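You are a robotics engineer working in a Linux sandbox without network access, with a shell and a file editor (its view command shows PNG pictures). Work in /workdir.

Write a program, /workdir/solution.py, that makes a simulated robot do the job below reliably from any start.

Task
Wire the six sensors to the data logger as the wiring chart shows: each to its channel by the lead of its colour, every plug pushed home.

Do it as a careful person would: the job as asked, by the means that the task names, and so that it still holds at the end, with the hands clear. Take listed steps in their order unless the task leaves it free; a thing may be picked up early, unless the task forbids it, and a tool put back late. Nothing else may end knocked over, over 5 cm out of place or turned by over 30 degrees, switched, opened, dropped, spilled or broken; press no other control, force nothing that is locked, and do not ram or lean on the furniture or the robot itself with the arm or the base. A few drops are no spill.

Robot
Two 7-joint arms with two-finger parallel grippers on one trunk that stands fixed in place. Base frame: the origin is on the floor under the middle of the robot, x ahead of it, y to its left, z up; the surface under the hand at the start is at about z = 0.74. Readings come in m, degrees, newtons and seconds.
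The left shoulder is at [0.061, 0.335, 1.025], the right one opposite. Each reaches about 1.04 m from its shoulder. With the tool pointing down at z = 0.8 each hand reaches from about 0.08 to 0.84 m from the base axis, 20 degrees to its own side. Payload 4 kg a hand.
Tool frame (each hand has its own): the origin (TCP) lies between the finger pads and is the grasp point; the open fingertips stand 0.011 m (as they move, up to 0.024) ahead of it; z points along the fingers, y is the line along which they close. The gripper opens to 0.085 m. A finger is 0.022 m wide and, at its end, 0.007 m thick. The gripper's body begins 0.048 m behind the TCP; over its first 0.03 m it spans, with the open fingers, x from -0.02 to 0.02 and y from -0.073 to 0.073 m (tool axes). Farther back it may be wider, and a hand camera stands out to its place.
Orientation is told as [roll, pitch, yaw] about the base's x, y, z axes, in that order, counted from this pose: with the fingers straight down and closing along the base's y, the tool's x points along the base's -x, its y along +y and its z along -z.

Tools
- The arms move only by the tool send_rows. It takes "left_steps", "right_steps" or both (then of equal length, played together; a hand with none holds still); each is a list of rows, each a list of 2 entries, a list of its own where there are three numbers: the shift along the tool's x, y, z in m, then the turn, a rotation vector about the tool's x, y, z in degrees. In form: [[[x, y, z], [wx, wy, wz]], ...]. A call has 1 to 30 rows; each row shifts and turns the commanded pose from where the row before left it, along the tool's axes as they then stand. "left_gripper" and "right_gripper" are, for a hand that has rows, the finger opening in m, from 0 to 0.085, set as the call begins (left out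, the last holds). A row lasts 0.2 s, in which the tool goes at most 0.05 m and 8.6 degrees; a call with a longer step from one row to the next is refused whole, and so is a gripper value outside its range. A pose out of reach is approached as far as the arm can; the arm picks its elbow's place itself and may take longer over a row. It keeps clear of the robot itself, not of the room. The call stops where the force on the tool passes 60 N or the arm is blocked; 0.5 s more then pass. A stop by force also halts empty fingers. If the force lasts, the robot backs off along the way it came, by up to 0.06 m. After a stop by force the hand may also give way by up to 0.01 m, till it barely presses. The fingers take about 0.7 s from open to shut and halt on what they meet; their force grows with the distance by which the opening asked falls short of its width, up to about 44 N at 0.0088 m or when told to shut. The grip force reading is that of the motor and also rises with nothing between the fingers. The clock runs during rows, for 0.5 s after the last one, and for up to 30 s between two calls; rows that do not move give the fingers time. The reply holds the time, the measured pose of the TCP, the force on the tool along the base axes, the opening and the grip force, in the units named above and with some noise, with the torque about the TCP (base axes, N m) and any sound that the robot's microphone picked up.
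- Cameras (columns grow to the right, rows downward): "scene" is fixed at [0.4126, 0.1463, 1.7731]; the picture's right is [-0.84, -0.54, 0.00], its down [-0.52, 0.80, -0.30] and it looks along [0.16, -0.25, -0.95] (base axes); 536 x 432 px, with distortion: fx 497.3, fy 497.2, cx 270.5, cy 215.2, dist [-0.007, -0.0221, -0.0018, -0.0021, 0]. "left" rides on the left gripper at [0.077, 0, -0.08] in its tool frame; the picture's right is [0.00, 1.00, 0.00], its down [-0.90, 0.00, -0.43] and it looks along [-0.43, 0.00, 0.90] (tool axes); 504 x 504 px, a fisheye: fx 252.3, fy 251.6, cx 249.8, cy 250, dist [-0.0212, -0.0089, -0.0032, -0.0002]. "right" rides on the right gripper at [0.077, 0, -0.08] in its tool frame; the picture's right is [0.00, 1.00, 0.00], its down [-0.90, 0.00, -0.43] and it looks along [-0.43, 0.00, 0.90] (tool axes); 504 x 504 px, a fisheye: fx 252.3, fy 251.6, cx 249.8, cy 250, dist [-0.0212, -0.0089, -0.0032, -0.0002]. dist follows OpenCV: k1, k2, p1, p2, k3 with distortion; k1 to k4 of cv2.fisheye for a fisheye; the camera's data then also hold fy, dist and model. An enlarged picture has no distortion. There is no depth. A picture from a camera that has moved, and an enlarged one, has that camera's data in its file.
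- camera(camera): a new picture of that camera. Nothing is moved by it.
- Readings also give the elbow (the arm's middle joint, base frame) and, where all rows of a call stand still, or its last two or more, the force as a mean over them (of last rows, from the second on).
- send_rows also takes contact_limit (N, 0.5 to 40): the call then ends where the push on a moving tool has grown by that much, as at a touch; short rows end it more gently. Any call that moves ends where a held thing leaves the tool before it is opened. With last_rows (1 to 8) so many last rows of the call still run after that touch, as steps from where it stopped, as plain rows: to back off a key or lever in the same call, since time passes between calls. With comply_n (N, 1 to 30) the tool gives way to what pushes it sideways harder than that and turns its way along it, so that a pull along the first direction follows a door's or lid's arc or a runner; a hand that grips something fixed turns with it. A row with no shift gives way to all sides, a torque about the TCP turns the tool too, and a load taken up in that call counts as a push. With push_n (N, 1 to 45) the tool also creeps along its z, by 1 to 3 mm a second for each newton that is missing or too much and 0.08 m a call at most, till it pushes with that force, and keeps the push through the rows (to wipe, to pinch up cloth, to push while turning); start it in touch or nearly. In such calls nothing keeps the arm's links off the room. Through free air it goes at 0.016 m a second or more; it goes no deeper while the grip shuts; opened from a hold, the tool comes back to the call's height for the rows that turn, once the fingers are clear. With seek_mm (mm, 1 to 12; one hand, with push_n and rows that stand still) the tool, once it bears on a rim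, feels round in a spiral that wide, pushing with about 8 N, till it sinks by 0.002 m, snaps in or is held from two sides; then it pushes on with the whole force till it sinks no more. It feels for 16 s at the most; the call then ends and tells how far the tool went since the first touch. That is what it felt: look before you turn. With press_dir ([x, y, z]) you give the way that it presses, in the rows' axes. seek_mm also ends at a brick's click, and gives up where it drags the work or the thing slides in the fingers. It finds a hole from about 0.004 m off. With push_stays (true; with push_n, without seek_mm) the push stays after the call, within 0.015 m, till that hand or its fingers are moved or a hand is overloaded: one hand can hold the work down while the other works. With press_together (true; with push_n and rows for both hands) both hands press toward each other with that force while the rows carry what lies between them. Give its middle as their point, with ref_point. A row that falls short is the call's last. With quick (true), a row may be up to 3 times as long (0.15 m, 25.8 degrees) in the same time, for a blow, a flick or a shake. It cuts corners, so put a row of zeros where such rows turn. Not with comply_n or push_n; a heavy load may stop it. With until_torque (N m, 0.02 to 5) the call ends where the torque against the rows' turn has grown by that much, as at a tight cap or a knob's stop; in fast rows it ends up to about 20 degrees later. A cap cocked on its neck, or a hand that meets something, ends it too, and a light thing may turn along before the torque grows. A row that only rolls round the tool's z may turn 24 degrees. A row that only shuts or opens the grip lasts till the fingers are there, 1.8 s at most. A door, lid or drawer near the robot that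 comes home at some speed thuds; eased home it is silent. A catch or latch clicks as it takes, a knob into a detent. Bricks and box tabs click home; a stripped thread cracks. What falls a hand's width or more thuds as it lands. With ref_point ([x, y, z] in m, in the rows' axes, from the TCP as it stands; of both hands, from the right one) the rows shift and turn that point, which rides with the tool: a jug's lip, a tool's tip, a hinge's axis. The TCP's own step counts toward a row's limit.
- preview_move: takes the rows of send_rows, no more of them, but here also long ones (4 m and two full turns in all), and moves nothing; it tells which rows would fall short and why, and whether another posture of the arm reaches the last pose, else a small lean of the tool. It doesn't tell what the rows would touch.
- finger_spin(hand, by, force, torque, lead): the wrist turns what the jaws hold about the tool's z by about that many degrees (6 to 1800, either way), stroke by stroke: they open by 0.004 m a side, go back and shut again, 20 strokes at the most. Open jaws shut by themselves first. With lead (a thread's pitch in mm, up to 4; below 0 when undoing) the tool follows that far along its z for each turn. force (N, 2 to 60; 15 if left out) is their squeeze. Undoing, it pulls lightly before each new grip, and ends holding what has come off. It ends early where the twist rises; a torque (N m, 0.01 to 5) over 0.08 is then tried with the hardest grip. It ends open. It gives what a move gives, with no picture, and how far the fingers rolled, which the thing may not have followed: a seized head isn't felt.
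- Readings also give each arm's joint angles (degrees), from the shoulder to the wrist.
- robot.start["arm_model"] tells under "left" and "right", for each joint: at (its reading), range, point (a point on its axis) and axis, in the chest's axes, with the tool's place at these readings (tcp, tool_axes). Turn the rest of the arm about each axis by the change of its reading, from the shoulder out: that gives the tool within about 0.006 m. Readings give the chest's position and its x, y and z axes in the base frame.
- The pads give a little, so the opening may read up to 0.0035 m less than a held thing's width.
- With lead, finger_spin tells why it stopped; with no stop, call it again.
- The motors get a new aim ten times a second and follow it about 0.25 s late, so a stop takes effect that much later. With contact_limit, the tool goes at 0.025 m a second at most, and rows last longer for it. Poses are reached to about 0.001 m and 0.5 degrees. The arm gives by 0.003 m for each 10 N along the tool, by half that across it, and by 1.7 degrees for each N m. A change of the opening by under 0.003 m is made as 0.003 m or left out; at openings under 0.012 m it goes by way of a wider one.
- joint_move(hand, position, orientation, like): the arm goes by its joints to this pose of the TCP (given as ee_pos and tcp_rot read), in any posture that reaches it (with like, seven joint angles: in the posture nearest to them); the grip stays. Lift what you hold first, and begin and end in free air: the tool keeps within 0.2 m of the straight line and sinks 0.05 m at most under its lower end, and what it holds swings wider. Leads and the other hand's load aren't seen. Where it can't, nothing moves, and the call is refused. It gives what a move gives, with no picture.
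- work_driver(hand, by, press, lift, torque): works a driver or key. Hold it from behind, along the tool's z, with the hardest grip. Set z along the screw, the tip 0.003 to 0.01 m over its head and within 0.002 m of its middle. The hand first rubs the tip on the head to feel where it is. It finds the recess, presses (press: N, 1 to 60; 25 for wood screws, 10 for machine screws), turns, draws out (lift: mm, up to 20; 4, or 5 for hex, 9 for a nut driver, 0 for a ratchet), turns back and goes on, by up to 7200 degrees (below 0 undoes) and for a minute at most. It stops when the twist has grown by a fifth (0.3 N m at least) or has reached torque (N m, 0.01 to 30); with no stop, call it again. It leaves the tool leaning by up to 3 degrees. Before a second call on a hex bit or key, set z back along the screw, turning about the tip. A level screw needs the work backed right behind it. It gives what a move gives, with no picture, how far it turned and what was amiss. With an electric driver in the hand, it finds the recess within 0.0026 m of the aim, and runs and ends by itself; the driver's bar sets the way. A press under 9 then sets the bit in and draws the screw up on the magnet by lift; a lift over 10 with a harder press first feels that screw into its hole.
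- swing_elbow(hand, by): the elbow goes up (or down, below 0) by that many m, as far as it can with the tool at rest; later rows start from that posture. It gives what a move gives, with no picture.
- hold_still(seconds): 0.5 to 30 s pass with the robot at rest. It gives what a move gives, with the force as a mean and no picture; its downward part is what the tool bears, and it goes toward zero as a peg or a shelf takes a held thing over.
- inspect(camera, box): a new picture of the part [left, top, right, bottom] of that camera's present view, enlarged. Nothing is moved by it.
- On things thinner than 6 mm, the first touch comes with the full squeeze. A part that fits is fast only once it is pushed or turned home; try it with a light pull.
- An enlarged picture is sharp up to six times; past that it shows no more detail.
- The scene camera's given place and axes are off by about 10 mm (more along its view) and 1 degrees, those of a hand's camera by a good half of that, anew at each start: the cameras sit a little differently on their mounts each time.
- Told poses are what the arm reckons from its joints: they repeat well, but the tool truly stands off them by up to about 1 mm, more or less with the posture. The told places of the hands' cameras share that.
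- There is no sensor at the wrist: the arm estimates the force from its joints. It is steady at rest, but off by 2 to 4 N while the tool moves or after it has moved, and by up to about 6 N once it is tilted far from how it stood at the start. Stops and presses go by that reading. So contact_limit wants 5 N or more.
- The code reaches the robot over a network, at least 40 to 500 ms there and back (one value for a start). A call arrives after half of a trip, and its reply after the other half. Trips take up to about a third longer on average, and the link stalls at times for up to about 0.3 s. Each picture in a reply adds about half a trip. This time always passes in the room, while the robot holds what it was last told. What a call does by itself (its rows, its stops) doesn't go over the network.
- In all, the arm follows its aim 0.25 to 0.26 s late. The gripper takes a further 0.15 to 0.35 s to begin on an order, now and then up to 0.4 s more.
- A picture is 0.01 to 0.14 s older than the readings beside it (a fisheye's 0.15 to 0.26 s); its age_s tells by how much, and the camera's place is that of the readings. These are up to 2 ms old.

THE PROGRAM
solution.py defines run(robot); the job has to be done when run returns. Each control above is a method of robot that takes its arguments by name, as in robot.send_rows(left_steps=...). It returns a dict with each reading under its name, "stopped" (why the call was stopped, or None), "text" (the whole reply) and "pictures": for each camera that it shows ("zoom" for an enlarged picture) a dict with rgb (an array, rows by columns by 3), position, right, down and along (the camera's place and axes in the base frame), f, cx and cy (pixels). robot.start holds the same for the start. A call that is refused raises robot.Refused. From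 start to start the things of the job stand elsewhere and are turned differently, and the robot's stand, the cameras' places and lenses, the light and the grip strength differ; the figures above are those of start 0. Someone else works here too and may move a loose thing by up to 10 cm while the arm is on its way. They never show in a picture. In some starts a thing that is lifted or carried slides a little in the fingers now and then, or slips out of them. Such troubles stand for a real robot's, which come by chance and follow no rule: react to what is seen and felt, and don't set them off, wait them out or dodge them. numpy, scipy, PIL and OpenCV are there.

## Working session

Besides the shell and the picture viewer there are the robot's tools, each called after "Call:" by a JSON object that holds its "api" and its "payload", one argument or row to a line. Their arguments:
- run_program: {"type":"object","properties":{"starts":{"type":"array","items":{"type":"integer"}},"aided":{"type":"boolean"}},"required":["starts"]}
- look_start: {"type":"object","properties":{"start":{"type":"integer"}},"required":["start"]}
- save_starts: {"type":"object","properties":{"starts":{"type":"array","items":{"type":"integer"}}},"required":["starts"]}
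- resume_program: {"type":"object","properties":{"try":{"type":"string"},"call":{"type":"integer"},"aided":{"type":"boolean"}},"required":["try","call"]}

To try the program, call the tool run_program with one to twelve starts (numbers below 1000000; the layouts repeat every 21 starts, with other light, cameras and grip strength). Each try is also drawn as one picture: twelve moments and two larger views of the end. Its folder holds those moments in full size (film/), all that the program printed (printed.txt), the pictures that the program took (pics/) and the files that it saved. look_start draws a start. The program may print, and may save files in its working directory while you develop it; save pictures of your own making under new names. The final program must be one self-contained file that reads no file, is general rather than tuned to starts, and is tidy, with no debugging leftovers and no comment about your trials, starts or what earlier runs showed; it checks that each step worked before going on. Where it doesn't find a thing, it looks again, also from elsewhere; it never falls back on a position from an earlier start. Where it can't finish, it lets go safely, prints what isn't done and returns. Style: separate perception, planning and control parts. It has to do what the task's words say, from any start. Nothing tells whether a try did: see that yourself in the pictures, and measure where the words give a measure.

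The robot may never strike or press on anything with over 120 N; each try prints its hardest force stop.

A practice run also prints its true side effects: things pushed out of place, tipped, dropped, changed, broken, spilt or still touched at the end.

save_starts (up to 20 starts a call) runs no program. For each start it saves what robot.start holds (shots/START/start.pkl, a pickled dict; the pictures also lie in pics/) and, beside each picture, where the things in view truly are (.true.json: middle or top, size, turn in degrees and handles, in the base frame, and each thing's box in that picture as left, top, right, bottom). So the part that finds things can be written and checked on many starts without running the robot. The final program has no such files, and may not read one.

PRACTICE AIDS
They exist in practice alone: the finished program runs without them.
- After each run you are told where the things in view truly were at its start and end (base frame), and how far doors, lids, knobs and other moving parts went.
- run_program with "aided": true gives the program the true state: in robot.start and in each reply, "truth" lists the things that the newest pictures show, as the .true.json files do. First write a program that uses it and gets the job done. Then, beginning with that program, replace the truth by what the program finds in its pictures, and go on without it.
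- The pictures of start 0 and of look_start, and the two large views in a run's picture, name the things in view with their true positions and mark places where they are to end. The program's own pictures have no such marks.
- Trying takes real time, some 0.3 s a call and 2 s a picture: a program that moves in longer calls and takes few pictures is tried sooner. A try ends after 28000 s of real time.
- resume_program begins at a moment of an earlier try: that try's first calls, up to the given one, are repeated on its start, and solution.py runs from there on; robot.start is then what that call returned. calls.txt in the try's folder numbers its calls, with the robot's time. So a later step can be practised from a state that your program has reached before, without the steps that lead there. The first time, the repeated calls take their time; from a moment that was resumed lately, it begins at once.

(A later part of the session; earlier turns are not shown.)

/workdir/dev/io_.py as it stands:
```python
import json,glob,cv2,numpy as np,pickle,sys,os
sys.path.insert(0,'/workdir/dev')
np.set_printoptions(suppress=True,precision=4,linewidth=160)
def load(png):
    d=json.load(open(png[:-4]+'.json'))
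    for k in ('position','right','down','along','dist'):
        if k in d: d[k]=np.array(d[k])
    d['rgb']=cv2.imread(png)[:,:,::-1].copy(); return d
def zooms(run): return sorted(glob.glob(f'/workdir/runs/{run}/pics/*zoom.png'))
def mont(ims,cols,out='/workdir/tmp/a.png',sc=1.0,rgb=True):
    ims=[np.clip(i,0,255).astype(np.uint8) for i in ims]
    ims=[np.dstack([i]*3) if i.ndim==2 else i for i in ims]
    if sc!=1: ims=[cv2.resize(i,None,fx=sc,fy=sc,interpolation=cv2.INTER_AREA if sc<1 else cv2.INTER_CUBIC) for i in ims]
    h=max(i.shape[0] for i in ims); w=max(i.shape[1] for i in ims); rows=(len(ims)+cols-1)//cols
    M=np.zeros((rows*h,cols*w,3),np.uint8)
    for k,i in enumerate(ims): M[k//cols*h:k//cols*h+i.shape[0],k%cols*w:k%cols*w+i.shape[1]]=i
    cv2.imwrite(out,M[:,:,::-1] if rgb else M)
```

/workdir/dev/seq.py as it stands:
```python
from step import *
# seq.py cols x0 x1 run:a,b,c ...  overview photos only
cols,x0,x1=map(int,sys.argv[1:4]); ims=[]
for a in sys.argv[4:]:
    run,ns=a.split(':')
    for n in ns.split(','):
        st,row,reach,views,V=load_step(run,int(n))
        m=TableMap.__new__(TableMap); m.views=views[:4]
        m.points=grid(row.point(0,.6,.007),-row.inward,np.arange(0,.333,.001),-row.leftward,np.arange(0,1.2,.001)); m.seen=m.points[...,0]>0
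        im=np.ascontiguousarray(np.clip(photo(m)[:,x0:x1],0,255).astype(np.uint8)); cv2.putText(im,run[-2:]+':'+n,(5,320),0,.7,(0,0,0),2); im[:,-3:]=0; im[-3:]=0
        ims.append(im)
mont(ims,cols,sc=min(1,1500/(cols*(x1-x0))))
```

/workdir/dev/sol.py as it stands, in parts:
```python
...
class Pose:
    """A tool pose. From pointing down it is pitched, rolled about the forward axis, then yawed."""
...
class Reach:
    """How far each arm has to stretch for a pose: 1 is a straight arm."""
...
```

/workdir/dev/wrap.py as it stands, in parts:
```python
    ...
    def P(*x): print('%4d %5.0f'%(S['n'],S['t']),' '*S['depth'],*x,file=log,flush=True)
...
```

```bash
cd /workdir; python dev/brief.py 020_start0 020_start15 020_start1 020_start6
```

```text
## 020_start0
1 ............ B(580,-402 h29 s.89)>park or {R<o} r b2 ok lay(509 -400 y9) 
2 ............ Y(620,-295 h-4 s.90)>park orbw {R<o} r b2 ok lay(449 -271 y12) 
3 ............ B(608,-455 h25 s.91)>park o {R<o} r b2 ok lay(539 -488 y-12) 
4 ............ Y(602,-356 h15 s.91)>park orbw {R<o Y<b} r b2 ok lay(519 -449 y1) 
5 ............ O(628,-215 h3 s.91)>s {R<o B<y} r b2 ok IN 
6 ...........O O(622,-165 h59 s.92)>c {R<o B<y} r b2 ok IN 
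7 .......O...O G(620,240 h-12 s.88)>park rwy {R<o B<y} l b2 ok lay(579 279 y13) 
8 .......O...O W(533,12 h-13 s.92)>c {R<o B<y} r b2 ok IN 
9 .......OW..O W(570,69 h68 s.90)>s {R<o B<y} r b2 ok IN 
10 .......OW.WO G(592,182 h8 s.87)>park ry {R<o B<y} l b2 ok lay(529 211 y-9) 
11 .......OW.WO R(566,-98 h72 s.89)>s {R<ow B<y} r b2 ok lay(559 -31 y17) 
12 .......OW.WO R(563,-38 h62 s.89)>s {R<o B<y} l b2 ok IN 
13 R......OW.WO R(598,-78 h-40 s.93)>c {B<y} r b2 ok IN 
14 R...R..OW.WO Y(525,-448 h-2 s.91)>c {B<y} r b2 ok IN 
15 R..YR..OW.WO Y(394,-133 h145 s.88)>s r b2 ok IN 
16 R.YYR..OW.WO G(544,279 h-10 s.89)>s l b2 ok IN 
17 RGYYR..OW.WO G(592,156 h22 s.57)>c l b39 FAIL 
18 RGYYR..OW.WO G(613,108 h-27 s.87)>c {G<o} r b2 ok IN 
19 RGYYR.GOW.WO B(511,-414 h18 s.88)>c r b2 ok IN 
20 RGYYRBGOW.WO B(557,-430 h-72 s.89)>s r b2 ok IN 
21 RGYYRBGOWBWO -0.6 -0.8 -0.8 -0.4 -0.6 -1.0 -1.4 0.2 -0.2 -2.0 -1.2 -0.4 real seconds 1556 
## 020_start15
1 ............ G(611,190 h24 s.84)>park ryo {W<g} l b2 ok lay(539 229 y15) 
2 ............ G(618,134 h17 s.90)>park ryo {W<g} l b2 ok lay(509 132 y-12) 
3 ............ W(629,30 h-2 s.91)>park ryob l b2 ok lay(569 268 y26) 
4 ............ Y(565,-276 h-27 s.90)>s r b2 ok IN 
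5 ..Y......... Y(530,-263 h-79 s.87)>c {R<y O<y} r b2 ok IN 
6 ..YY........ B(600,-428 h-24 s.92)>park owrg r b2 ok lay(579 -538 y-9) 
7 ..YY........ O(561,-214 h-20 s.90)>s r b2 ok IN 
8 ..YY.......O O(584,-196 h71 s.92)>c r b2 ok IN 
9 ..YY...O...O W(574,278 h34 s.90)>c l b2 ok lay(589 199 y13) 
10 ..YY...O...O W(594,202 h27 s.88)>c r b2 ok IN 
11 ..YY...OW..O W(589,83 h27 s.92)>s {R<w G<w W<g} r b2 ok IN 
12 ..YY...OW.WO R(607,-66 h19 s.58)>s {R<oy} l b2 ok IN 
13 R.YY...OW.WO R(640,-78 h-46 s.93)>c r b34 ok lay(570 -44 y-45) 
14 R.YY...OW.WO R(595,-69 h-52 s.93)>c r b2 ok IN 
15 R.YYR..OW.WO G(516,-46 h73 s.78)>s r b49 ok lay(515 -79 y1) 
16 R.YYR..OW.WO B(566,-485 h13 s.92)>s r b2 ok IN 
17 R.YYR..OWBWO B(585,-513 h-73 s.90)>c r b2 ok IN 
18 R.YYRB.OWBWO G(556,-65 h42 s.83)>s {G<b} l b2 ok IN 
19 RGYYRB.OWBWO G(679,-55 h34 s.66)>c gone r b109 FAIL 
20 RGYYRB.OWBWO G(677,-55 h38 s.59)>c 21 22 
23 RGYYRB.OWBWO G(677,-56 h38 s.60)>c {G<o} 
24 RGYYRB.OWBWO G(682,-50 h39 s.68)>c 25 26 27 28 
29 RGYYRB.OWBWO G(678,-55 h38 s.59)>c {G<o} 
30 RGYYRB.OWBWO G(682,-50 h40 s.69)>c gone r b104 FAIL 
31 RGYYRB.OWBWO G(682,-50 h39 s.65)>c 32 33 34 35 
36 RGYYRB.OWBWO G(682,-49 h40 s.68)>c {G<o} 
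37 RGYYRB.OWBWO G(681,-51 h39 s.65)>c 
38 RGYYRB.OWBWO G(678,-55 h38 s.58)>c {G<o} 
39 RGYYRB.OWBWO G(682,-50 h40 s.68)>c 40 
41 RGYYRB.OWBWO G(677,-55 h38 s.58)>c {G<o} 
42 RGYYRB.OWBWO G(682,-50 h40 s.68)>c 43 44 45 46 47 48 49 50 51 52 53 54 55 56 57 58 59 60 61 62 63 64 65 66 67 68 69 70 
71 RGYYRB.OWBWO 0.6 -1.0 -0.0 -0.0 -1.0 -0.8 -1.0 -1.0 -1.0 None -1.4 lay(put_down right None ) real seconds 2279 
## 020_start1
1 ............ Y(465,-213 h0 s.91)>park obwrg pv l b2 ok lay(349 -211 y9) 
2 ............ O(551,-130 h1 s.87)>s r b2 ok IN 
3 ...........O O(518,-146 h54 s.90)>c r b2 ok IN 
4 .......O...O Y(424,-281 h16 s.87)>park wrg pv l b2 ok lay(339 -279 y-9) 
5 .......O...O W(530,115 h-2 s.76)>c pv pv pv pv pv l b2 ok IN 
6 .......OW..O W(501,170 h50 s.89)>s pv pv pv pv r b2 ok IN 
7 .......OW.WO B(426,-371 h18 s.89)>c {R<g G<w} r b2 ok IN 
8 .....B.OW.WO B(472,-378 h-72 s.83)>s {R<g G<bw} pv pv pv pv 
9 .....B.OW.WO B(473,-379 h-72 s.87)>s {R<g G<b} pv pv pv pv 
10 .....B.OW.WO B(473,-379 h-72 s.87)>s {R<g G<bw} pv pv pv pv 
11 .....B.OW.WO R(489,26 h14 s.92)>s {R<g G<bw} l b2 ok IN 
12 R....B.OW.WO G(489,-8 h82 s.83)>park rb {R<g G<bw} r b2 ok lay(419 -30 y-1) 
13 R....B.OW.WO R(498,-62 h-84 s.85)>c {G<b} pv l b8 ok nosnap IN 
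14 R...RB.OW.WO B(465,-362 h-74 s.75)>s {G<bw} pv l b94 ok lay(332 -280 y-39) 
15 R...RB.OW.WO B(389,-306 h-69 s.89)>s {G<bw} pv pv l b2 ok lay(402 -265 y-54) 
16 R...RB.OW.WO B(407,-269 h-57 s.89)>s {G<bw} pv pv l b2 ok lay(390 -317 y-36) 
17 R...RB.OW.WO B(397,-317 h-48 s.88)>s {G<bw} r b2 ok IN 
18 R...RB.OWBWO G(360,-11 h97 s.88)>s {G<bw} l b2 ok IN 
19 RG..RB.OWBWO G(461,-194 h-87 s.82)>c pv l b44 ok lay(482 -60 y-42) 
20 RG..RB.OWBWO G(520,-82 h-41 s.65)>c pv l b49 ok lay(444 -3 y-34) 
21 RG..RB.OWBWO G(508,-20 h-100 s.82)>c pv pv l b94 ok lay(354 37 y-31) 
22 RG..RB.OWBWO G(389,-13 h-132 s.90)>c pv l b2 ok IN 
23 RG..RBGOWBWO Y(348,-219 h9 s.87)>c GOFAIL r b2 FAIL 
24 RG..RBGOWBWO Y(341,-263 h6 s.88)>c pv l b2 ok IN 
25 RG.YRBGOWBWO Y(296,-64 h138 s.87)>s r b2 ok IN 
26 RGYYRBGOWBWO -0.6 -0.8 -1.0 -0.2 0.6 3.4 nosnap PRESS 3.4 nosnap PRESS 3.4 0.8 1.0 1.6 1.4 1.0 3.2 nosnap PRESS 1.0 real seconds 2897 
## 020_start6
1 ............ O(647,-152 h0 s.93)>s {B<y} r b2 ok IN 
2 ...........O O(626,-115 h53 s.90)>c r b2 ok IN 
3 .......O...O W(599,159 h20 s.89)>park yb l b2 ok lay(519 250 y6) 
4 .......O...O G(609,289 h-5 s.88)>park rybw {B<y} l b2 ok lay(529 311 y-6) 
5 .......O...O R(610,46 h4 s.89)>s {B<y} l b2 ok IN 
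6 R......O...O R(601,49 h-67 s.92)>c {B<y} l b2 ok IN 
7 R...R..O...O Y(545,-128 h-3 s.84)>s r b29 ok lay(515 -84 y10) 
8 R...R..O...O Y(544,-80 h6 s.90)>s l b2 ok IN 
9 R.Y.R..O...O Y(546,-136 h-78 s.90)>c l b2 ok IN 
10 R.YYR..O...O B(544,-223 h-16 s.83)>c pv r b2 ok lay(499 -180 y13) 
11 R.YYR..O...O B(504,-276 h3 s.89)>s r b2 ok IN 
12 R.YYR..O.B.O B(514,-148 h58 s.89)>c pv r b2 ok lay(499 -91 y20) 
13 R.YYR..O.B.O B(509,-88 h47 s.91)>c pv l b2 ok IN 
14 R.YYRB.O.B.O W(498,214 h-22 s.94)>c l b2 ok lay(449 188 y17) 
15 R.YYRB.O.B.O W(424,247 h33 s.89)>c l b2 ok lay(439 72 y-16) 
16 R.YYRB.O.B.O W(436,191 h6 s.91)>c pv pv pv pv pv pv l b2 ok lay(440 216 y45) 
17 R.YYRB.O.B.O G(536,311 h-12 s.86)>c l b2 ok IN 
18 R.YYRBGO.B.O G(566,269 h68 s.88)>s l b69 ok lay(462 195 y41) 
19 R.YYRBGO.B.O G(509,216 h74 s.83)>s l b2 ok IN 
20 RGYYRBGO.B.O W(442,66 h-17 s.94)>c pv pv pv l b2 ok lay(439 22 y-20) 
21 RGYYRBGO.B.O W(446,22 h-20 s.93)>c pv l b2 ok lay(439 -16 y-26) 
22 RGYYRBGO.B.O W(442,-17 h-28 s.92)>c pv l b2 ok lay(440 -66 y-33) 
23 RGYYRBGO.B.O W(442,-63 h-33 s.78)>c pv pv l b2 ok lay(440 -66 y-32) 
24 RGYYRBGO.B.O W(451,165 h10 s.91)>c pv pv pv pv l b2 ok lay(440 197 y35) 
25 RGYYRBGO.B.O W(445,200 h36 s.91)>s pv pv pv pv pv r b2 ok IN 
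26 RGYYRBGO.BWO W(374,-277 h180 s.00)>c r b29 ok lay(415 -263 y8) 
27 RGYYRBGO.BWO W(467,-261 h113 s.84)>c r b2 ok IN 
28 RGYYRBGOWBWO -0.6 -1.4 -0.2 -0.4 -1.2 pv 1.2 -0.0 0.2 -0.4 -0.4 -0.8 -0.6 real seconds 1874 
```

```bash
cd /workdir/dev && python seq.py 2 130 1070 020_start0:2,3,5,7,11,15,16,17,18,20
```

```text
(no output)
```

View /workdir/tmp/a.png

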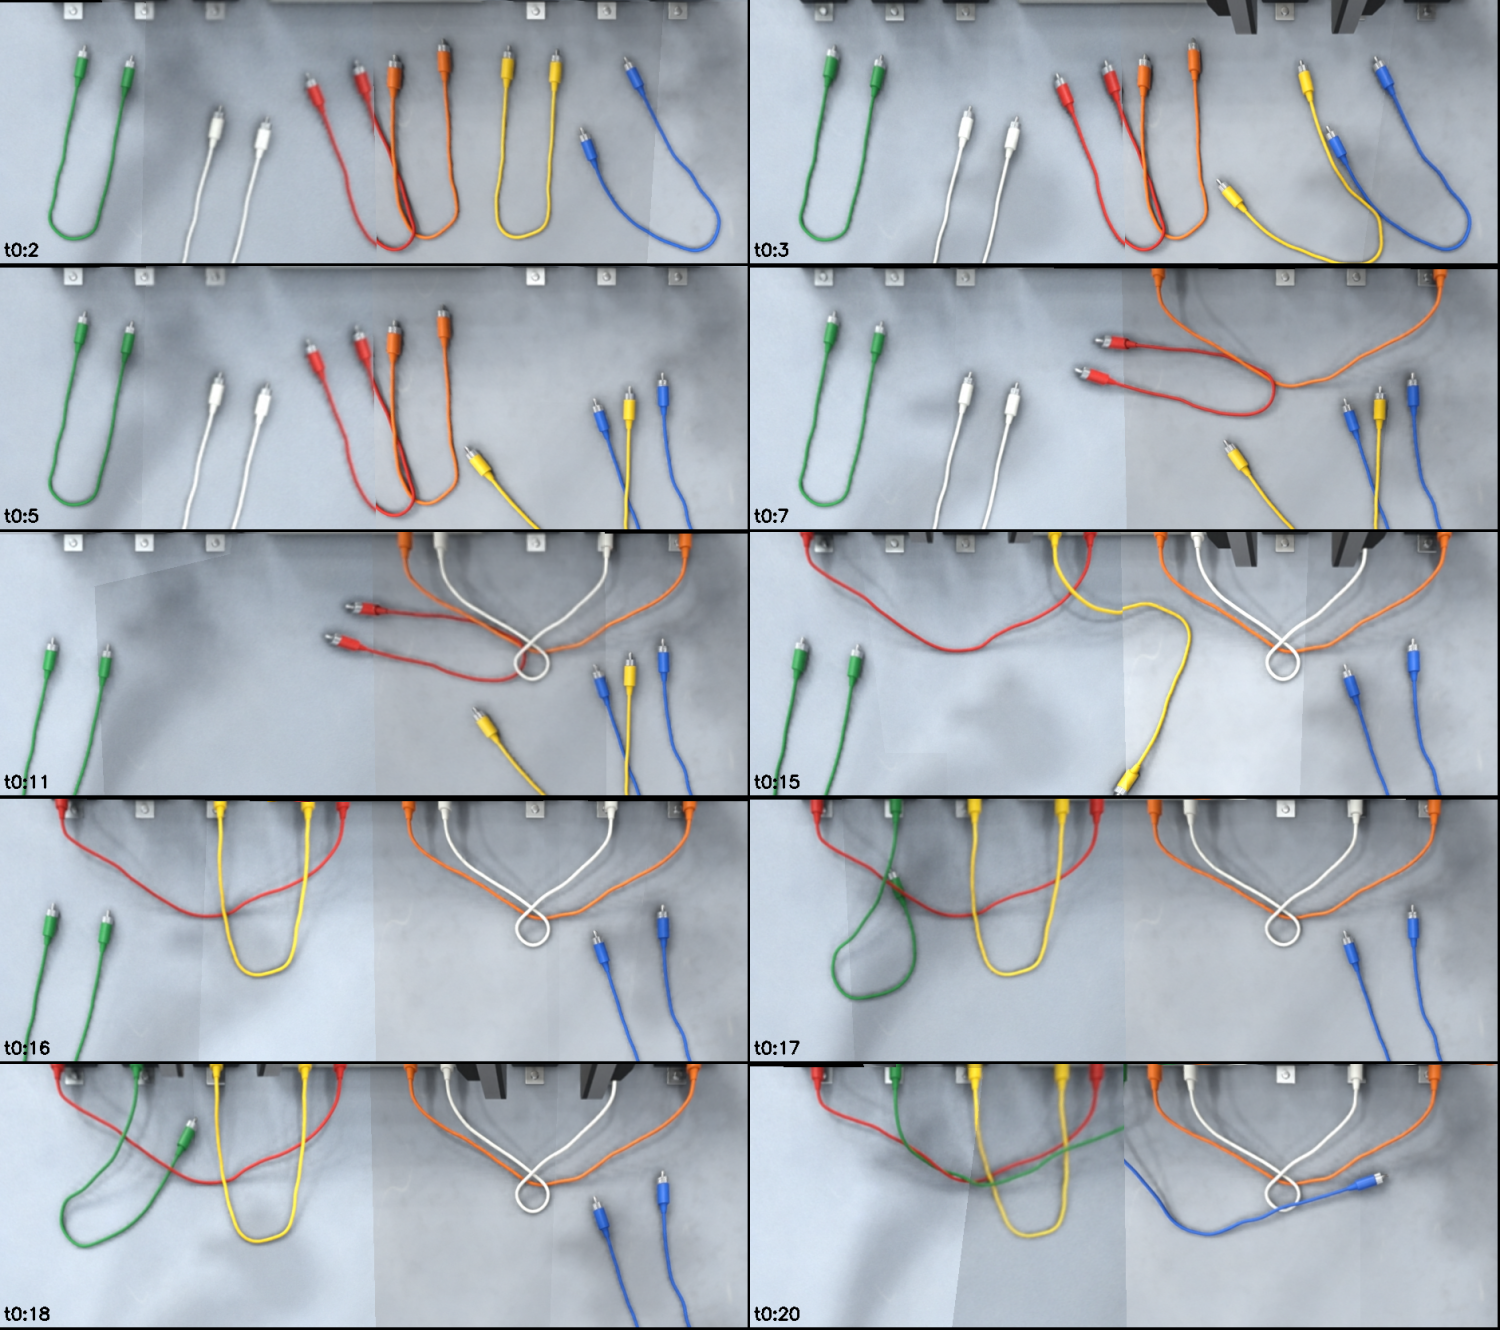

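```bash
cd /workdir/dev && python seq.py 2 130 1070 020_start15:1,3,4,6,9,11,12,15,18,19
```

```text
(no output)
```

View /workdir/tmp/a.png

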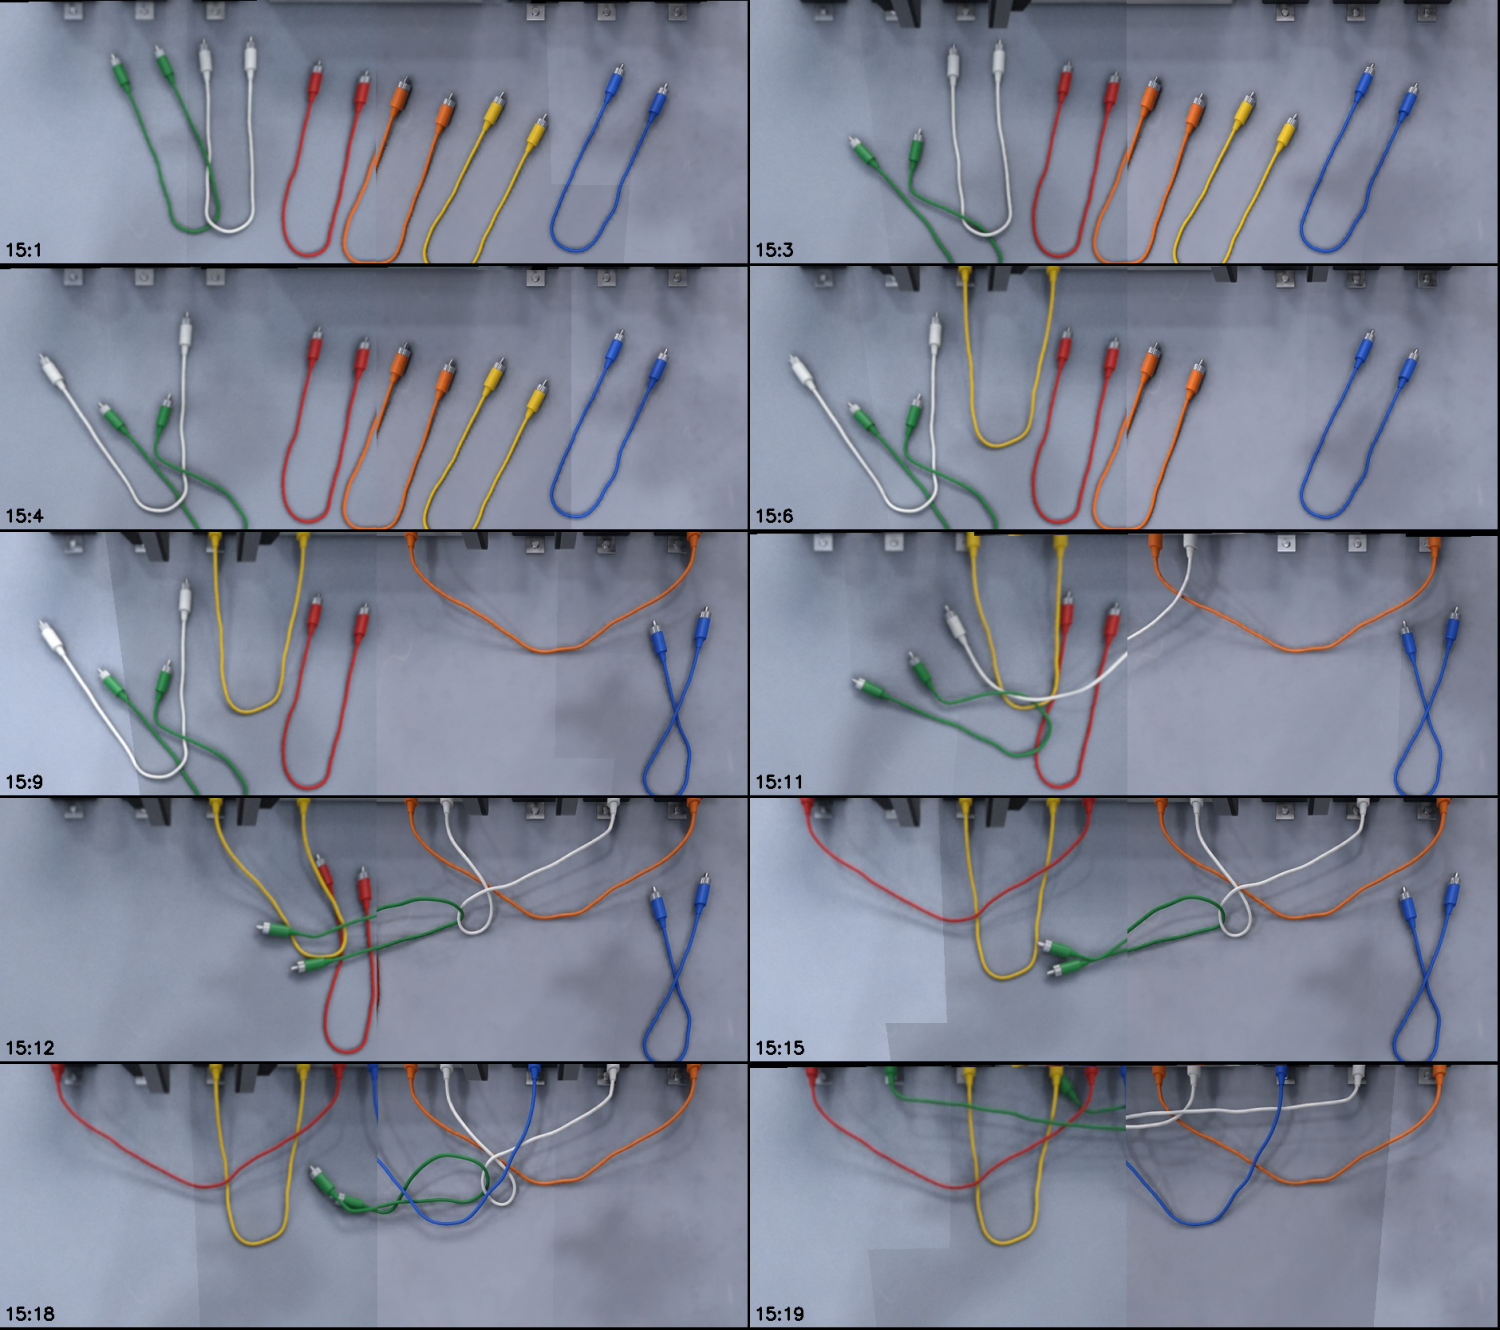

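```bash
cd /workdir/dev && python seq.py 2 130 1070 020_start1:1,5,7,11,14,19,23,25 020_start6:1,14,20,26; cd ..; grep -h "preview:" runs/020_start1/log.txt runs/020_start6/log.txt | cut -c12- | sed 's/[0-9.]\+/N/g' | sort | uniq -c | sort -rn | head -8; grep -h -m3 "preview:" runs/020_start6/log.txt
```

```text
     11  preview: right hand would fall short: row N, N (row N: joint N, N at its end (N is at the shoulder); short by N m and N degrees; another posture of the arm reaches the last pose)
      6  preview: right hand would fall short: row N, N, N (row N: joint N, N at its end (N is at the shoulder); short by N m and N degrees; another posture of the arm reaches the last pose)
      6   preview: right hand would fall short: row N, N, N, N, N (row N: joint N, N at its end (N is at the shoulder); short by N m and N degrees; another posture of the arm reaches the last pose)
      5   preview: right hand would fall short: row N, N, N (row N: joint N, N at its end (N is at the shoulder); short by N m and N degrees; another posture of the arm reaches the last pose)
      4   preview: right hand would fall short: row N, N, N, N, N (row N: joint N at its end (N is at the shoulder); short by N m and N degrees; another posture of the arm reaches the last pose)
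      4   preview: right hand would fall short: row N, N (row N: joint N at its end (N is at the shoulder); short by N m and N degrees; another posture of the arm reaches the last pose)
      3  preview: right hand would fall short: row N, N (row N: joint N, N at its end (N is at the shoulder); short by N m and N degrees; no clear posture reaches the last pose from here; it does with the tool tu
      3   preview: right hand would fall short: row N, N, N, N (row N: joint N, N at its end (N is at the shoulder); short by N m and N degrees; another posture of the arm reaches the last pose)
  40    74   preview: right hand would fall short: row 1 (row 1: joint 7 at its end (1 is at the shoulder); short by 0.006 m and 6.0 degrees; another posture of the arm reaches the last pose)
  49    82   preview: right hand would fall short: row 1 (row 1: joint 7 at its end (1 is at the shoulder); short by 0.008 m and 4.0 degrees; another posture of the arm reaches the last pose)
 278   535   preview: right hand would fall short: row 7, 8 (row 7: joint 7 at its end (1 is at the shoulder); short by 0.036 m and 0.0 degrees; another posture of the arm reaches the last pose)
```

View /workdir/tmp/a.png

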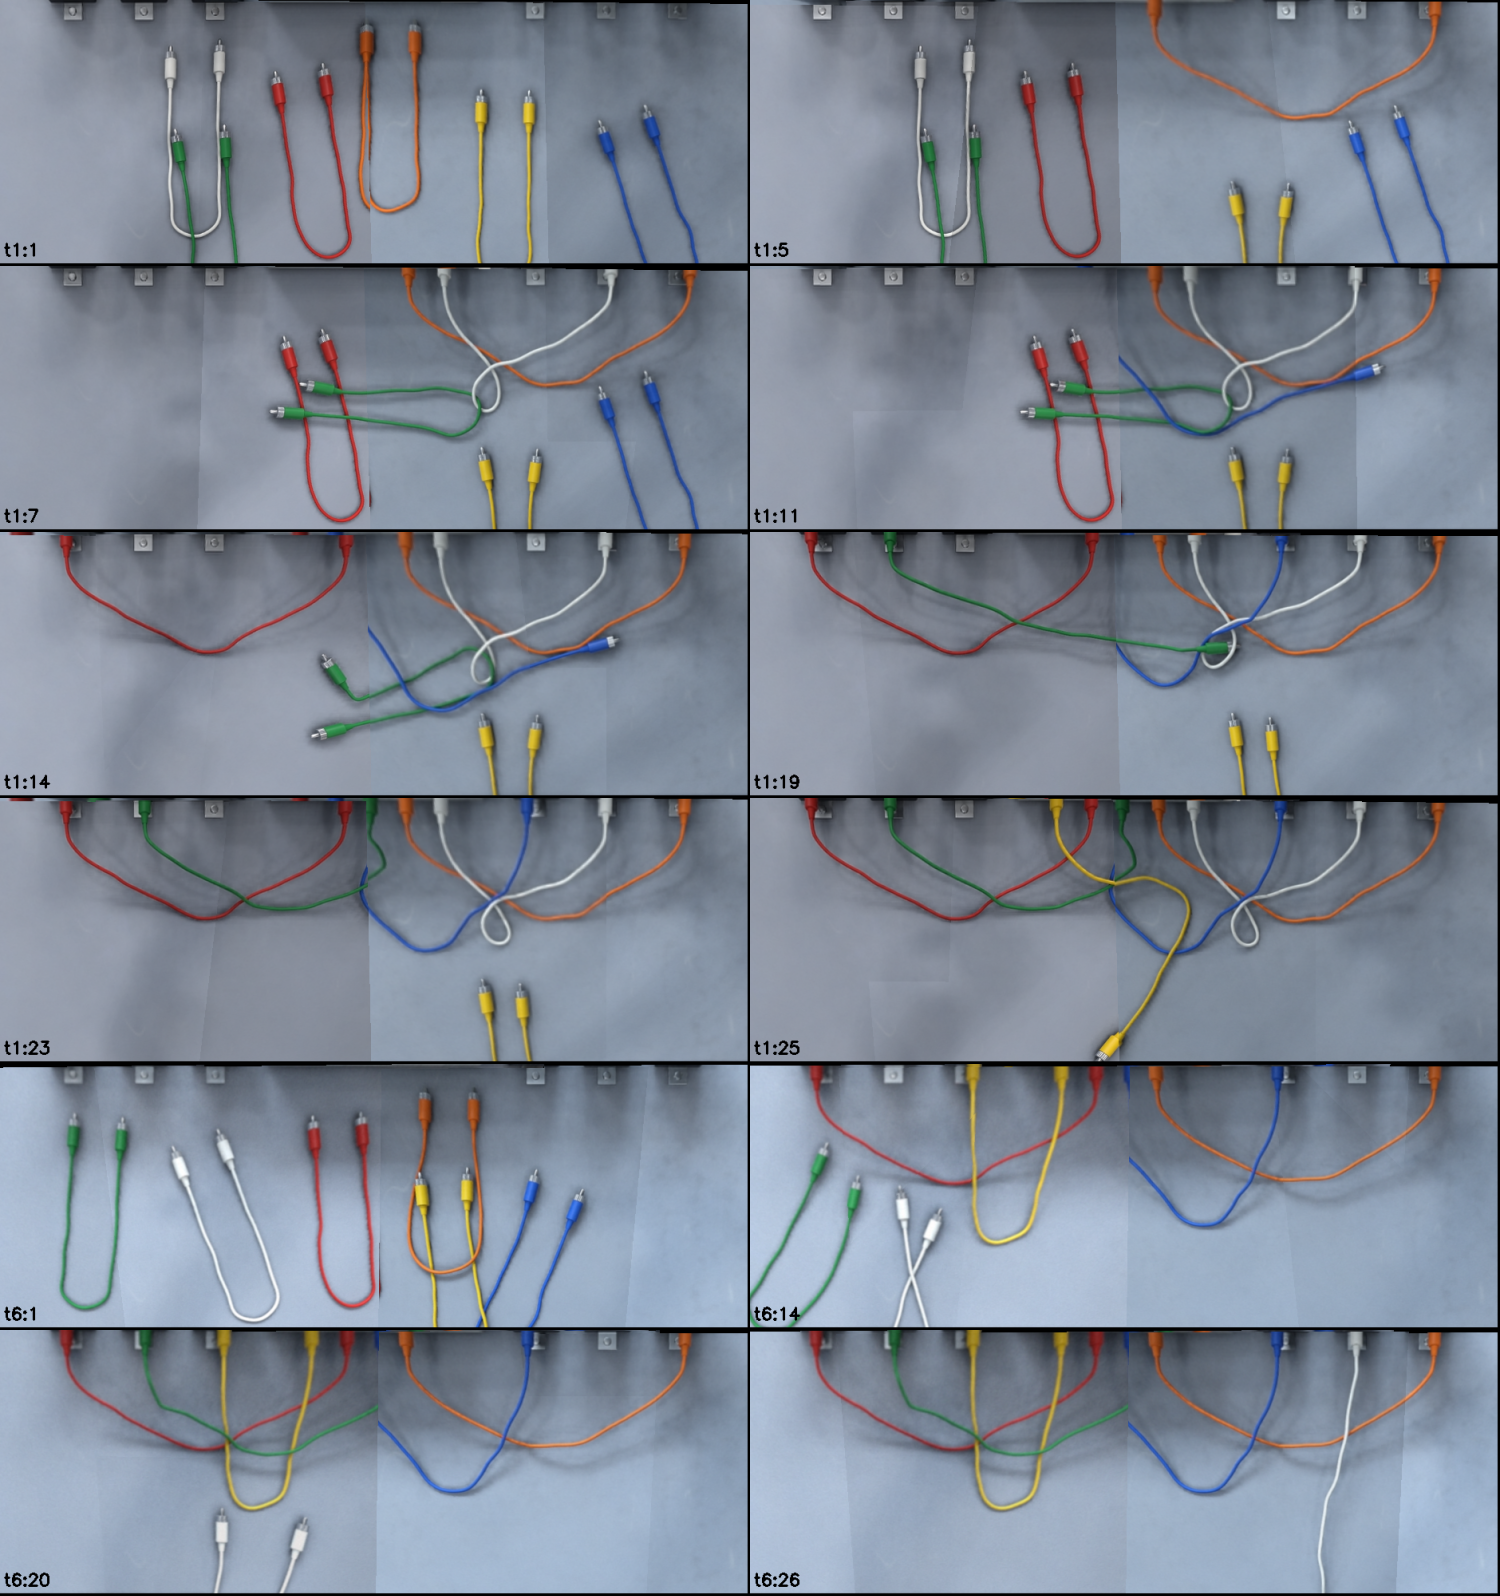

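```bash
cd /workdir; for r in 020_start1 020_start6; do head -12 runs/$r/log.txt | cut -c1-220; head -8 runs/$r/calls.txt | cut -c1-250; done; python - <<'E'
import pickle,numpy as np,sys
sys.path.insert(0,'dev')
from sol import *
for i in range(20):
    s=pickle.load(open(f'shots/{i}/start.pkl','rb')); print(i,s['left_joint angles'],s['right_joint angles'])
r=Reach(s); print(vars(r))
E
```

```text
  56    94  survey => True
  60    99  learn_wiring => True
  60    99  ==== step 1 take_step ............ [605.8 -80.8 784.5]
  65   104  choose_errand (L(red under []), L(orange under []), L(yellow under []), L(green under []), L(blue under []), L(white under [])) () => E(yellow[464.7 -212.8] h0 s0.91->x-park obwrg)
  70   110   preview: right hand would fall short: row 5, 6, 7 (row 5: joint 4 at its end (1 is at the shoulder); short by 0.022 m and 2.0 degrees; another posture of the arm reaches the last pose)
  72   114  choose_move E(yellow[463.7 -212.6] h-1 s0.90->x-park obwrg) => (left, G(b2 P([457.7 -212.6 765.3] y-1 p-12)), (P([298.4 -219.5 790.3] y9 p-12), P([349.8 -211.6 766.3] y9 p-12)))
  74   118   offset_of yellow [461.7 -212.6 746.5] -0.7500 => [-0.0 -0.3 -0.0]
  75   120   lower left P([457.7 -212.9 762.3] y-1 p-12) => 0.0039
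  76   122    > ('l', '[457.5 -213.6 766.4]', [-2.4, 1.4, 5.9], 0.0141) None None
  76   122   shut left => None
  77   125  take left yellow[463.7 -212.6] h-1 s0.90 G(b2 P([457.7 -212.6 765.3] y-1 p-12)) => H([-1.9 0.0 20.6] p-12.0)
  79   139   lower left P([349.8 -211.6 766.3] y9 p-12) => 0.0002
1 2.9 s send_rows
2 14.3 s joint_move
3 28.7 s joint_move
4 31.9 s send_rows
5 32.0 s inspect
6 33.5 s inspect
7 34.7 s preview_move
8 36.8 s send_rows
  40    74   preview: right hand would fall short: row 1 (row 1: joint 7 at its end (1 is at the shoulder); short by 0.006 m and 6.0 degrees; another posture of the arm reaches the last pose)
  49    82   preview: right hand would fall short: row 1 (row 1: joint 7 at its end (1 is at the shoulder); short by 0.008 m and 4.0 degrees; another posture of the arm reaches the last pose)
  50    86  survey => True
  54    92  learn_wiring => True
  54    92  ==== step 1 take_step ............ [705.0 -29.4 785.1]
  59    96  choose_errand (L(red under []), L(orange under []), L(yellow under []), L(green under []), L(blue under ['yellow']), L(white under [])) () => E(orange[647.0 -152.4] h0 s0.93->orange-sensor)
  65   104  choose_move E(orange[647.0 -151.9] h0 s0.92->orange-sensor) => (right, G(b2 P([641.0 -151.9 765.9] y0 p-12)), None)
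  67   107   offset_of orange [645.0 -151.9 747.1] 0.0000 => [-0.0 -0.8 -0.0]
  68   110   lower right P([641.0 -152.7 762.9] y0 p-12) => 0.0029
  69   111    > ('r', '[642.0 -153.9 766.1]', [-0.3, -1.2, 5.2], 0.0137) None None
  69   111   shut right => None
  70   114  take right orange[647.0 -151.9] h0 s0.92 G(b2 P([641.0 -151.9 765.9] y0 p-12)) => H([-1.6 0.0 19.4] p-12.0)
1 3.3 s send_rows
2 14.7 s joint_move
3 28.8 s joint_move
4 32.0 s send_rows
5 32.1 s inspect
6 33.5 s inspect
7 34.9 s preview_move
8 37.1 s send_rows
0 [6.7, 19.0, -30.4, 79.0, 9.5, 84.5, 143.3] [-48.2, 21.8, -88.3, 88.9, 21.9, 90.3, 140.3]
1 [4.6, 15.7, -29.2, 73.8, 7.7, 92.2, 147.5] [-4.9, 16.1, -39.8, 76.9, 10.1, 90.5, 146.3]
2 [-10.9, 19.5, -49.2, 86.0, 14.9, 81.1, 140.8] [0.4, 20.3, -37.5, 86.4, 12.5, 77.5, 141.2]
3 [-5.6, 12.9, -33.6, 88.9, 7.2, 80.4, 151.5] [-14.7, 14.7, -48.1, 79.4, 10.9, 90.6, 147.7]
4 [5.8, 22.7, -35.8, 80.6, 13.2, 81.0, 138.4] [-41.5, 32.3, -77.1, 90.4, 31.7, 82.7, 142.3]
5 [-7.9, 13.9, -38.5, 84.9, 8.6, 84.2, 149.3] [-2.1, 14.6, -34.7, 75.7, 8.3, 92.2, 148.6]
6 [-2.2, 13.3, -31.3, 85.9, 6.9, 82.7, 150.8] [8.1, 23.1, -32.5, 83.1, 12.6, 77.5, 138.8]
7 [21.1, 23.6, -19.8, 70.2, 7.9, 87.5, 140.2] [-37.3, 34.7, -81.9, 81.8, 34.4, 92.2, 138.7]
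8 [-36.0, 22.2, -79.3, 84.8, 21.8, 90.7, 138.0] [11.4, 19.8, -26.3, 76.3, 8.6, 85.8, 143.1]
9 [9.0, 17.6, -25.1, 81.8, 7.5, 82.3, 146.0] [-46.1, 22.4, -87.6, 87.7, 22.4, 91.1, 139.2]
10 [-3.6, 11.9, -30.6, 87.0, 6.1, 82.6, 152.5] [-17.1, 13.7, -49.3, 79.5, 10.4, 91.4, 149.0]
11 [-40.5, 26.8, -88.0, 88.8, 26.8, 90.1, 132.8] [0.6, 19.6, -37.4, 82.7, 11.9, 81.7, 142.0]
12 [-0.4, 10.4, -25.6, 81.7, 4.5, 89.0, 155.1] [-39.5, 18.3, -76.5, 85.9, 17.8, 89.6, 143.6]
13 [-45.3, 43.1, -82.0, 81.6, 42.6, 90.7, 146.8] [1.8, 21.3, -38.1, 83.0, 13.2, 80.2, 139.7]
14 [4.9, 16.1, -29.1, 74.9, 7.8, 91.0, 147.1] [-37.2, 34.0, -81.2, 80.7, 33.6, 92.9, 139.6]
15 [4.0, 21.3, -35.8, 82.4, 12.4, 80.3, 140.0] [-44.7, 33.3, -87.6, 80.8, 33.5, 96.2, 141.7]
16 [-29.8, 21.7, -53.2, 86.9, 17.5, 80.1, 155.6] [-4.1, 16.5, -39.5, 79.4, 10.4, 87.8, 145.5]
17 [-10.6, 12.4, -38.9, 88.1, 8.0, 82.2, 151.3] [-8.7, 30.5, -46.7, 75.5, 21.9, 83.0, 143.5]
18 [-19.9, 21.0, -40.8, 88.8, 14.0, 75.4, 157.6] [-1.8, 20.4, -41.1, 83.1, 13.4, 81.5, 140.5]
19 [1.8, 9.5, -21.5, 87.2, 3.5, 83.9, 156.7] [12.4, 19.2, -23.8, 77.6, 7.7, 84.7, 144.2]
{'shoulder': {'left': array([0.0602, 0.3352, 1.0248]), 'right': array([ 0.0612, -0.3355,  1.0248])}, 'arm_length': {'left': np.float64(0.7351269991827507), 'right': np.float64(0.7352348552174264)}, 'wrist': {'left': array([ 0.        ,  0.        , -0.30950029]), 'right': array([ 0.        ,  0.        , -0.30950016])}}
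```

```bash
cd /workdir; python - <<'E'
import pickle,numpy as np,sys
np.set_printoptions(suppress=True,precision=3,linewidth=150)
for i in (0,1,6):
    s=pickle.load(open(f'shots/{i}/start.pkl','rb'))
    for h in ('left','right'):
        print(i,h,s[h+'_ee_pos'],s[h+'_elbow'],s[h+'_joint angles'])
        if i==1:
            m=s['arm_model'][h]; print(np.hstack([m['point'],m['axis']]),m['at'])
E
```

```text
0 left [0.4413, 0.1283, 1.0855] [0.1939, 0.3209, 1.424] [6.7, 19.0, -30.4, 79.0, 9.5, 84.5, 143.3]
0 right [0.3902, -0.244, 1.1129] [0.1518, -0.4501, 1.4181] [-48.2, 21.8, -88.3, 88.9, 21.9, 90.3, 140.3]
1 left [0.4333, 0.1524, 1.1347] [0.171, 0.3267, 1.4308] [4.6, 15.7, -29.2, 73.8, 7.7, 92.2, 147.5]
[[ 0.06   0.33  -0.128  0.     0.    -1.   ]
 [ 0.06   0.335  0.     0.081  0.997  0.   ]
 [ 0.118  0.337  0.203  0.27  -0.022  0.963]
 [ 0.171  0.327  0.406  0.539  0.832 -0.132]
 [ 0.343  0.21   0.415  0.842 -0.539  0.041]
 [ 0.432  0.152  0.419  0.539  0.842  0.002]
 [ 0.433  0.152  0.252  0.004  0.001 -1.   ]] [4.62, 15.74, -29.23, 73.83, 7.75, 92.18, 147.54]
1 right [0.4295, -0.1659, 1.1252] [0.171, -0.3461, 1.4299] [-4.9, 16.1, -39.8, 76.9, 10.1, 90.5, 146.3]
[[ 0.06  -0.33  -0.128  0.     0.     1.   ]
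 [ 0.059 -0.335  0.     0.085  0.996  0.   ]
 [ 0.117 -0.347  0.202 -0.276  0.024 -0.961]
 [ 0.172 -0.346  0.406 -0.548  0.818  0.177]
 [ 0.341 -0.226  0.409 -0.832 -0.555 -0.011]
 [ 0.429 -0.167  0.41  -0.555  0.832  0.001]
 [ 0.429 -0.166  0.242 -0.001 -0.002  1.   ]] [-4.9, 16.06, -39.85, 76.92, 10.14, 90.5, 146.28]
6 left [0.4224, 0.1817, 1.0864] [0.1529, 0.3399, 1.4351] [-2.2, 13.3, -31.3, 85.9, 6.9, 82.7, 150.8]
6 right [0.4478, -0.1069, 1.0367] [0.221, -0.314, 1.4132] [8.1, 23.1, -32.5, 83.1, 12.6, 77.5, 138.8]
```

```bash
cd /workdir; cat > dev/kin.py <<'E'
from io_ import *
from sol import *
from scipy.optimize import least_squares
S=pickle.load(open('/workdir/shots/1/start.pkl','rb'))
def fk(h,q):
    m=S['arm_model'][h]; P=np.array(m['point']);A=np.array(m['axis']); R=np.eye(3); t=np.zeros(3); el=None
    for i in range(7):
        r=Rotation.from_rotvec(A[i]*(q[i]-m['at'][i]),degrees=True).as_matrix()
        t=R@(P[i]-r@P[i])+t; R=R@r
        if i==3: el=R@P[3]+t
    c=np.array(S['chest position'])
    return R@np.array(m['tcp'])+t+c, R@np.array(m['tool_axes']).T, el+c
def ik(h,pose,q0,j5=None):
    def f(q):
        p,R,_=fk(h,q); r=[*(p-pose.position)*100,*Rotation.from_matrix(R.T@pose.axes).as_rotvec()*10]
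        return np.array(r+([(q[4]-j5)*.05] if j5 is not None else [])+list((q-q0)*1e-4))
    s=least_squares(f,np.array(q0,float)); return s.x,s.cost
if __name__=='__main__':
    print(fk('left',S['left_joint angles'])[:2])
    for j5 in (-165,-150,-135,-120):
      print('j5',j5)
      for pose in (Pose([.42,.5,1.12],15),Pose([.6,.3,.77],0,-12),Pose([.6,-.05,.77],0,-12),Pose([.4,.4,.77],0,-12),Pose([.4,-.1,.77],0,-12),Pose([.55,.1,1.3],0,-55),Pose([.45,.3,1.3],0,-55),Pose([.5,-.15,1.3],-45,-55)):
        q,c=ik('left',pose,[-30,45,-60,95,j5,-60,-60],j5); print('  ',pose.position,pose.yaw,q.round(),round(c,3),fk('left',q)[2].round(2))
E
python dev/kin.py
```

```text
(array([0.4333, 0.1526, 1.1352]), array([[-1.    ,  0.001 ,  0.0039],
       [ 0.001 ,  1.    , -0.0002],
       [-0.0039, -0.0002, -1.    ]]))
j5 -165
   [0.42 0.5  1.12] 15 [ -64.   18.  -55.   79. -165.  -90.   -5.] 0.0 [0.11 0.45 1.43]
   [0.6  0.3  0.77] 0 [  -2.   44.   -8.  100. -165.  -25.  -17.] 0.0 [0.35 0.34 1.33]
   [ 0.6  -0.05  0.77] 0 [  37.   57.   -4.   68. -165.  -46.  -48.] 0.0 [0.35 0.12 1.25]
   [0.4  0.4  0.77] 0 [ -18.   32.   -5.  137. -165.    1.   -1.] 0.0 [0.27 0.41 1.38]
   [ 0.4  -0.1   0.77] 0 [  59.   47.    2.   93. -165.  -35.  -69.] 0.0 [0.22 0.07 1.31]
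   [0.55 0.1  1.3 ] 0 [ -72.  -13.  -96.   80. -165.  -49.  -34.] 0.0 [0.02 0.24 1.43]
   [0.45 0.3  1.3 ] 0 [  14.  -23.    1.  101. -165.  -49.  -17.] 0.0 [-0.1   0.38  1.41]
   [ 0.5  -0.15  1.3 ] -45 [  33.   13.  -21.   70. -165.  -43.  -12.] 0.0 [0.14 0.28 1.44]
j5 -150
   [0.42 0.5  1.12] 15 [ -73.   30.  -82.   78. -150.  -96.  -20.] 0.0 [0.11 0.53 1.39]
   [0.6  0.3  0.77] 0 [  -8.   46.  -17.  100. -150.  -27.  -29.] 0.0 [0.36 0.38 1.32]
   [ 0.6  -0.05  0.77] 0 [  30.   58.  -17.   68. -150.  -49.  -57.] 0.0 [0.37 0.15 1.25]
   [0.4  0.4  0.77] 0 [ -18.   32.   -5.  137. -150.    1.  -16.] 0.0 [0.27 0.4  1.38]
   [ 0.4  -0.1   0.77] 0 [  51.   48.  -10.   92. -150.  -38.  -81.] 0.0 [0.26 0.09 1.31]
   [0.55 0.1  1.3 ] 0 [ -86.   -6. -119.   80. -150.  -52.  -45.] 0.0 [0.04 0.28 1.44]
   [0.45 0.3  1.3 ] 0 [  35.  -25.   10.  102. -150.  -53.  -31.] 0.0 [-0.08  0.44  1.41]
   [ 0.5  -0.15  1.3 ] -45 [  17.   17.  -47.   70. -150.  -46.  -22.] 0.0 [0.17 0.3  1.43]
j5 -135
   [0.42 0.5  1.12] 15 [ -71.   44. -103.   78. -135. -107.  -35.] 0.0 [0.14 0.61 1.33]
   [0.6  0.3  0.77] 0 [ -14.   48.  -29.   99. -135.  -31.  -41.] 0.0 [0.36 0.41 1.31]
   [ 0.6  -0.05  0.77] 0 [  24.   61.  -32.   68. -135.  -54.  -66.] 0.0 [0.4  0.18 1.23]
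   [0.4  0.4  0.77] 0 [ -18.   32.   -4.  137. -135.    1.  -31.] 0.0 [0.27 0.4  1.38]
   [ 0.4  -0.1   0.77] 0 [  42.   50.  -25.   92. -135.  -43.  -92.] 0.0 [0.3  0.12 1.3 ]
   [0.55 0.1  1.3 ] 0 [  16.    4.  -30.   81. -135.  -60.  -56.] 0.0 [0.08 0.33 1.44]
   [0.45 0.3  1.3 ] 0 [  59.  -27.   19.  102. -135.  -62.  -44.] 0.0 [-0.04  0.5   1.4 ]
   [ 0.5  -0.15  1.3 ] -45 [   8.   22.  -66.   69. -135.  -51.  -30.] 0.0 [0.21 0.32 1.42]
j5 -120
   [0.42 0.5  1.12] 15 [ -62.   59. -124.   79. -120. -125.  -51.] 0.0 [0.22 0.65 1.25]
   [0.6  0.3  0.77] 0 [ -22.   53.  -43.   99. -120.  -39.  -52.] 0.0 [0.37 0.46 1.28]
   [ 0.6  -0.05  0.77] 0 [  19.   66.  -47.   67. -120.  -61.  -72.] 0.0 [0.43 0.22 1.2 ]
   [0.4  0.4  0.77] 0 [ -17.   32.   -4.  137. -120.    1.  -46.] 0.0 [0.27 0.4  1.38]
   [ 0.4  -0.1   0.77] 0 [  34.   55.  -42.   92. -120.  -52. -102.] 0.0 [0.35 0.15 1.27]
   [0.55 0.1  1.3 ] 0 [ 146.  -12.   87.   83. -120.  -68.  -64.] 0.0 [0.13 0.37 1.44]
   [0.45 0.3  1.3 ] 0 [ -95.   32. -150.  101. -120.  -73.  -54.] 0.0 [0.02 0.55 1.38]
   [ 0.5  -0.15  1.3 ] -45 [   4.   29.  -82.   69. -120.  -58.  -37.] 0.0 [0.26 0.33 1.4 ]
```

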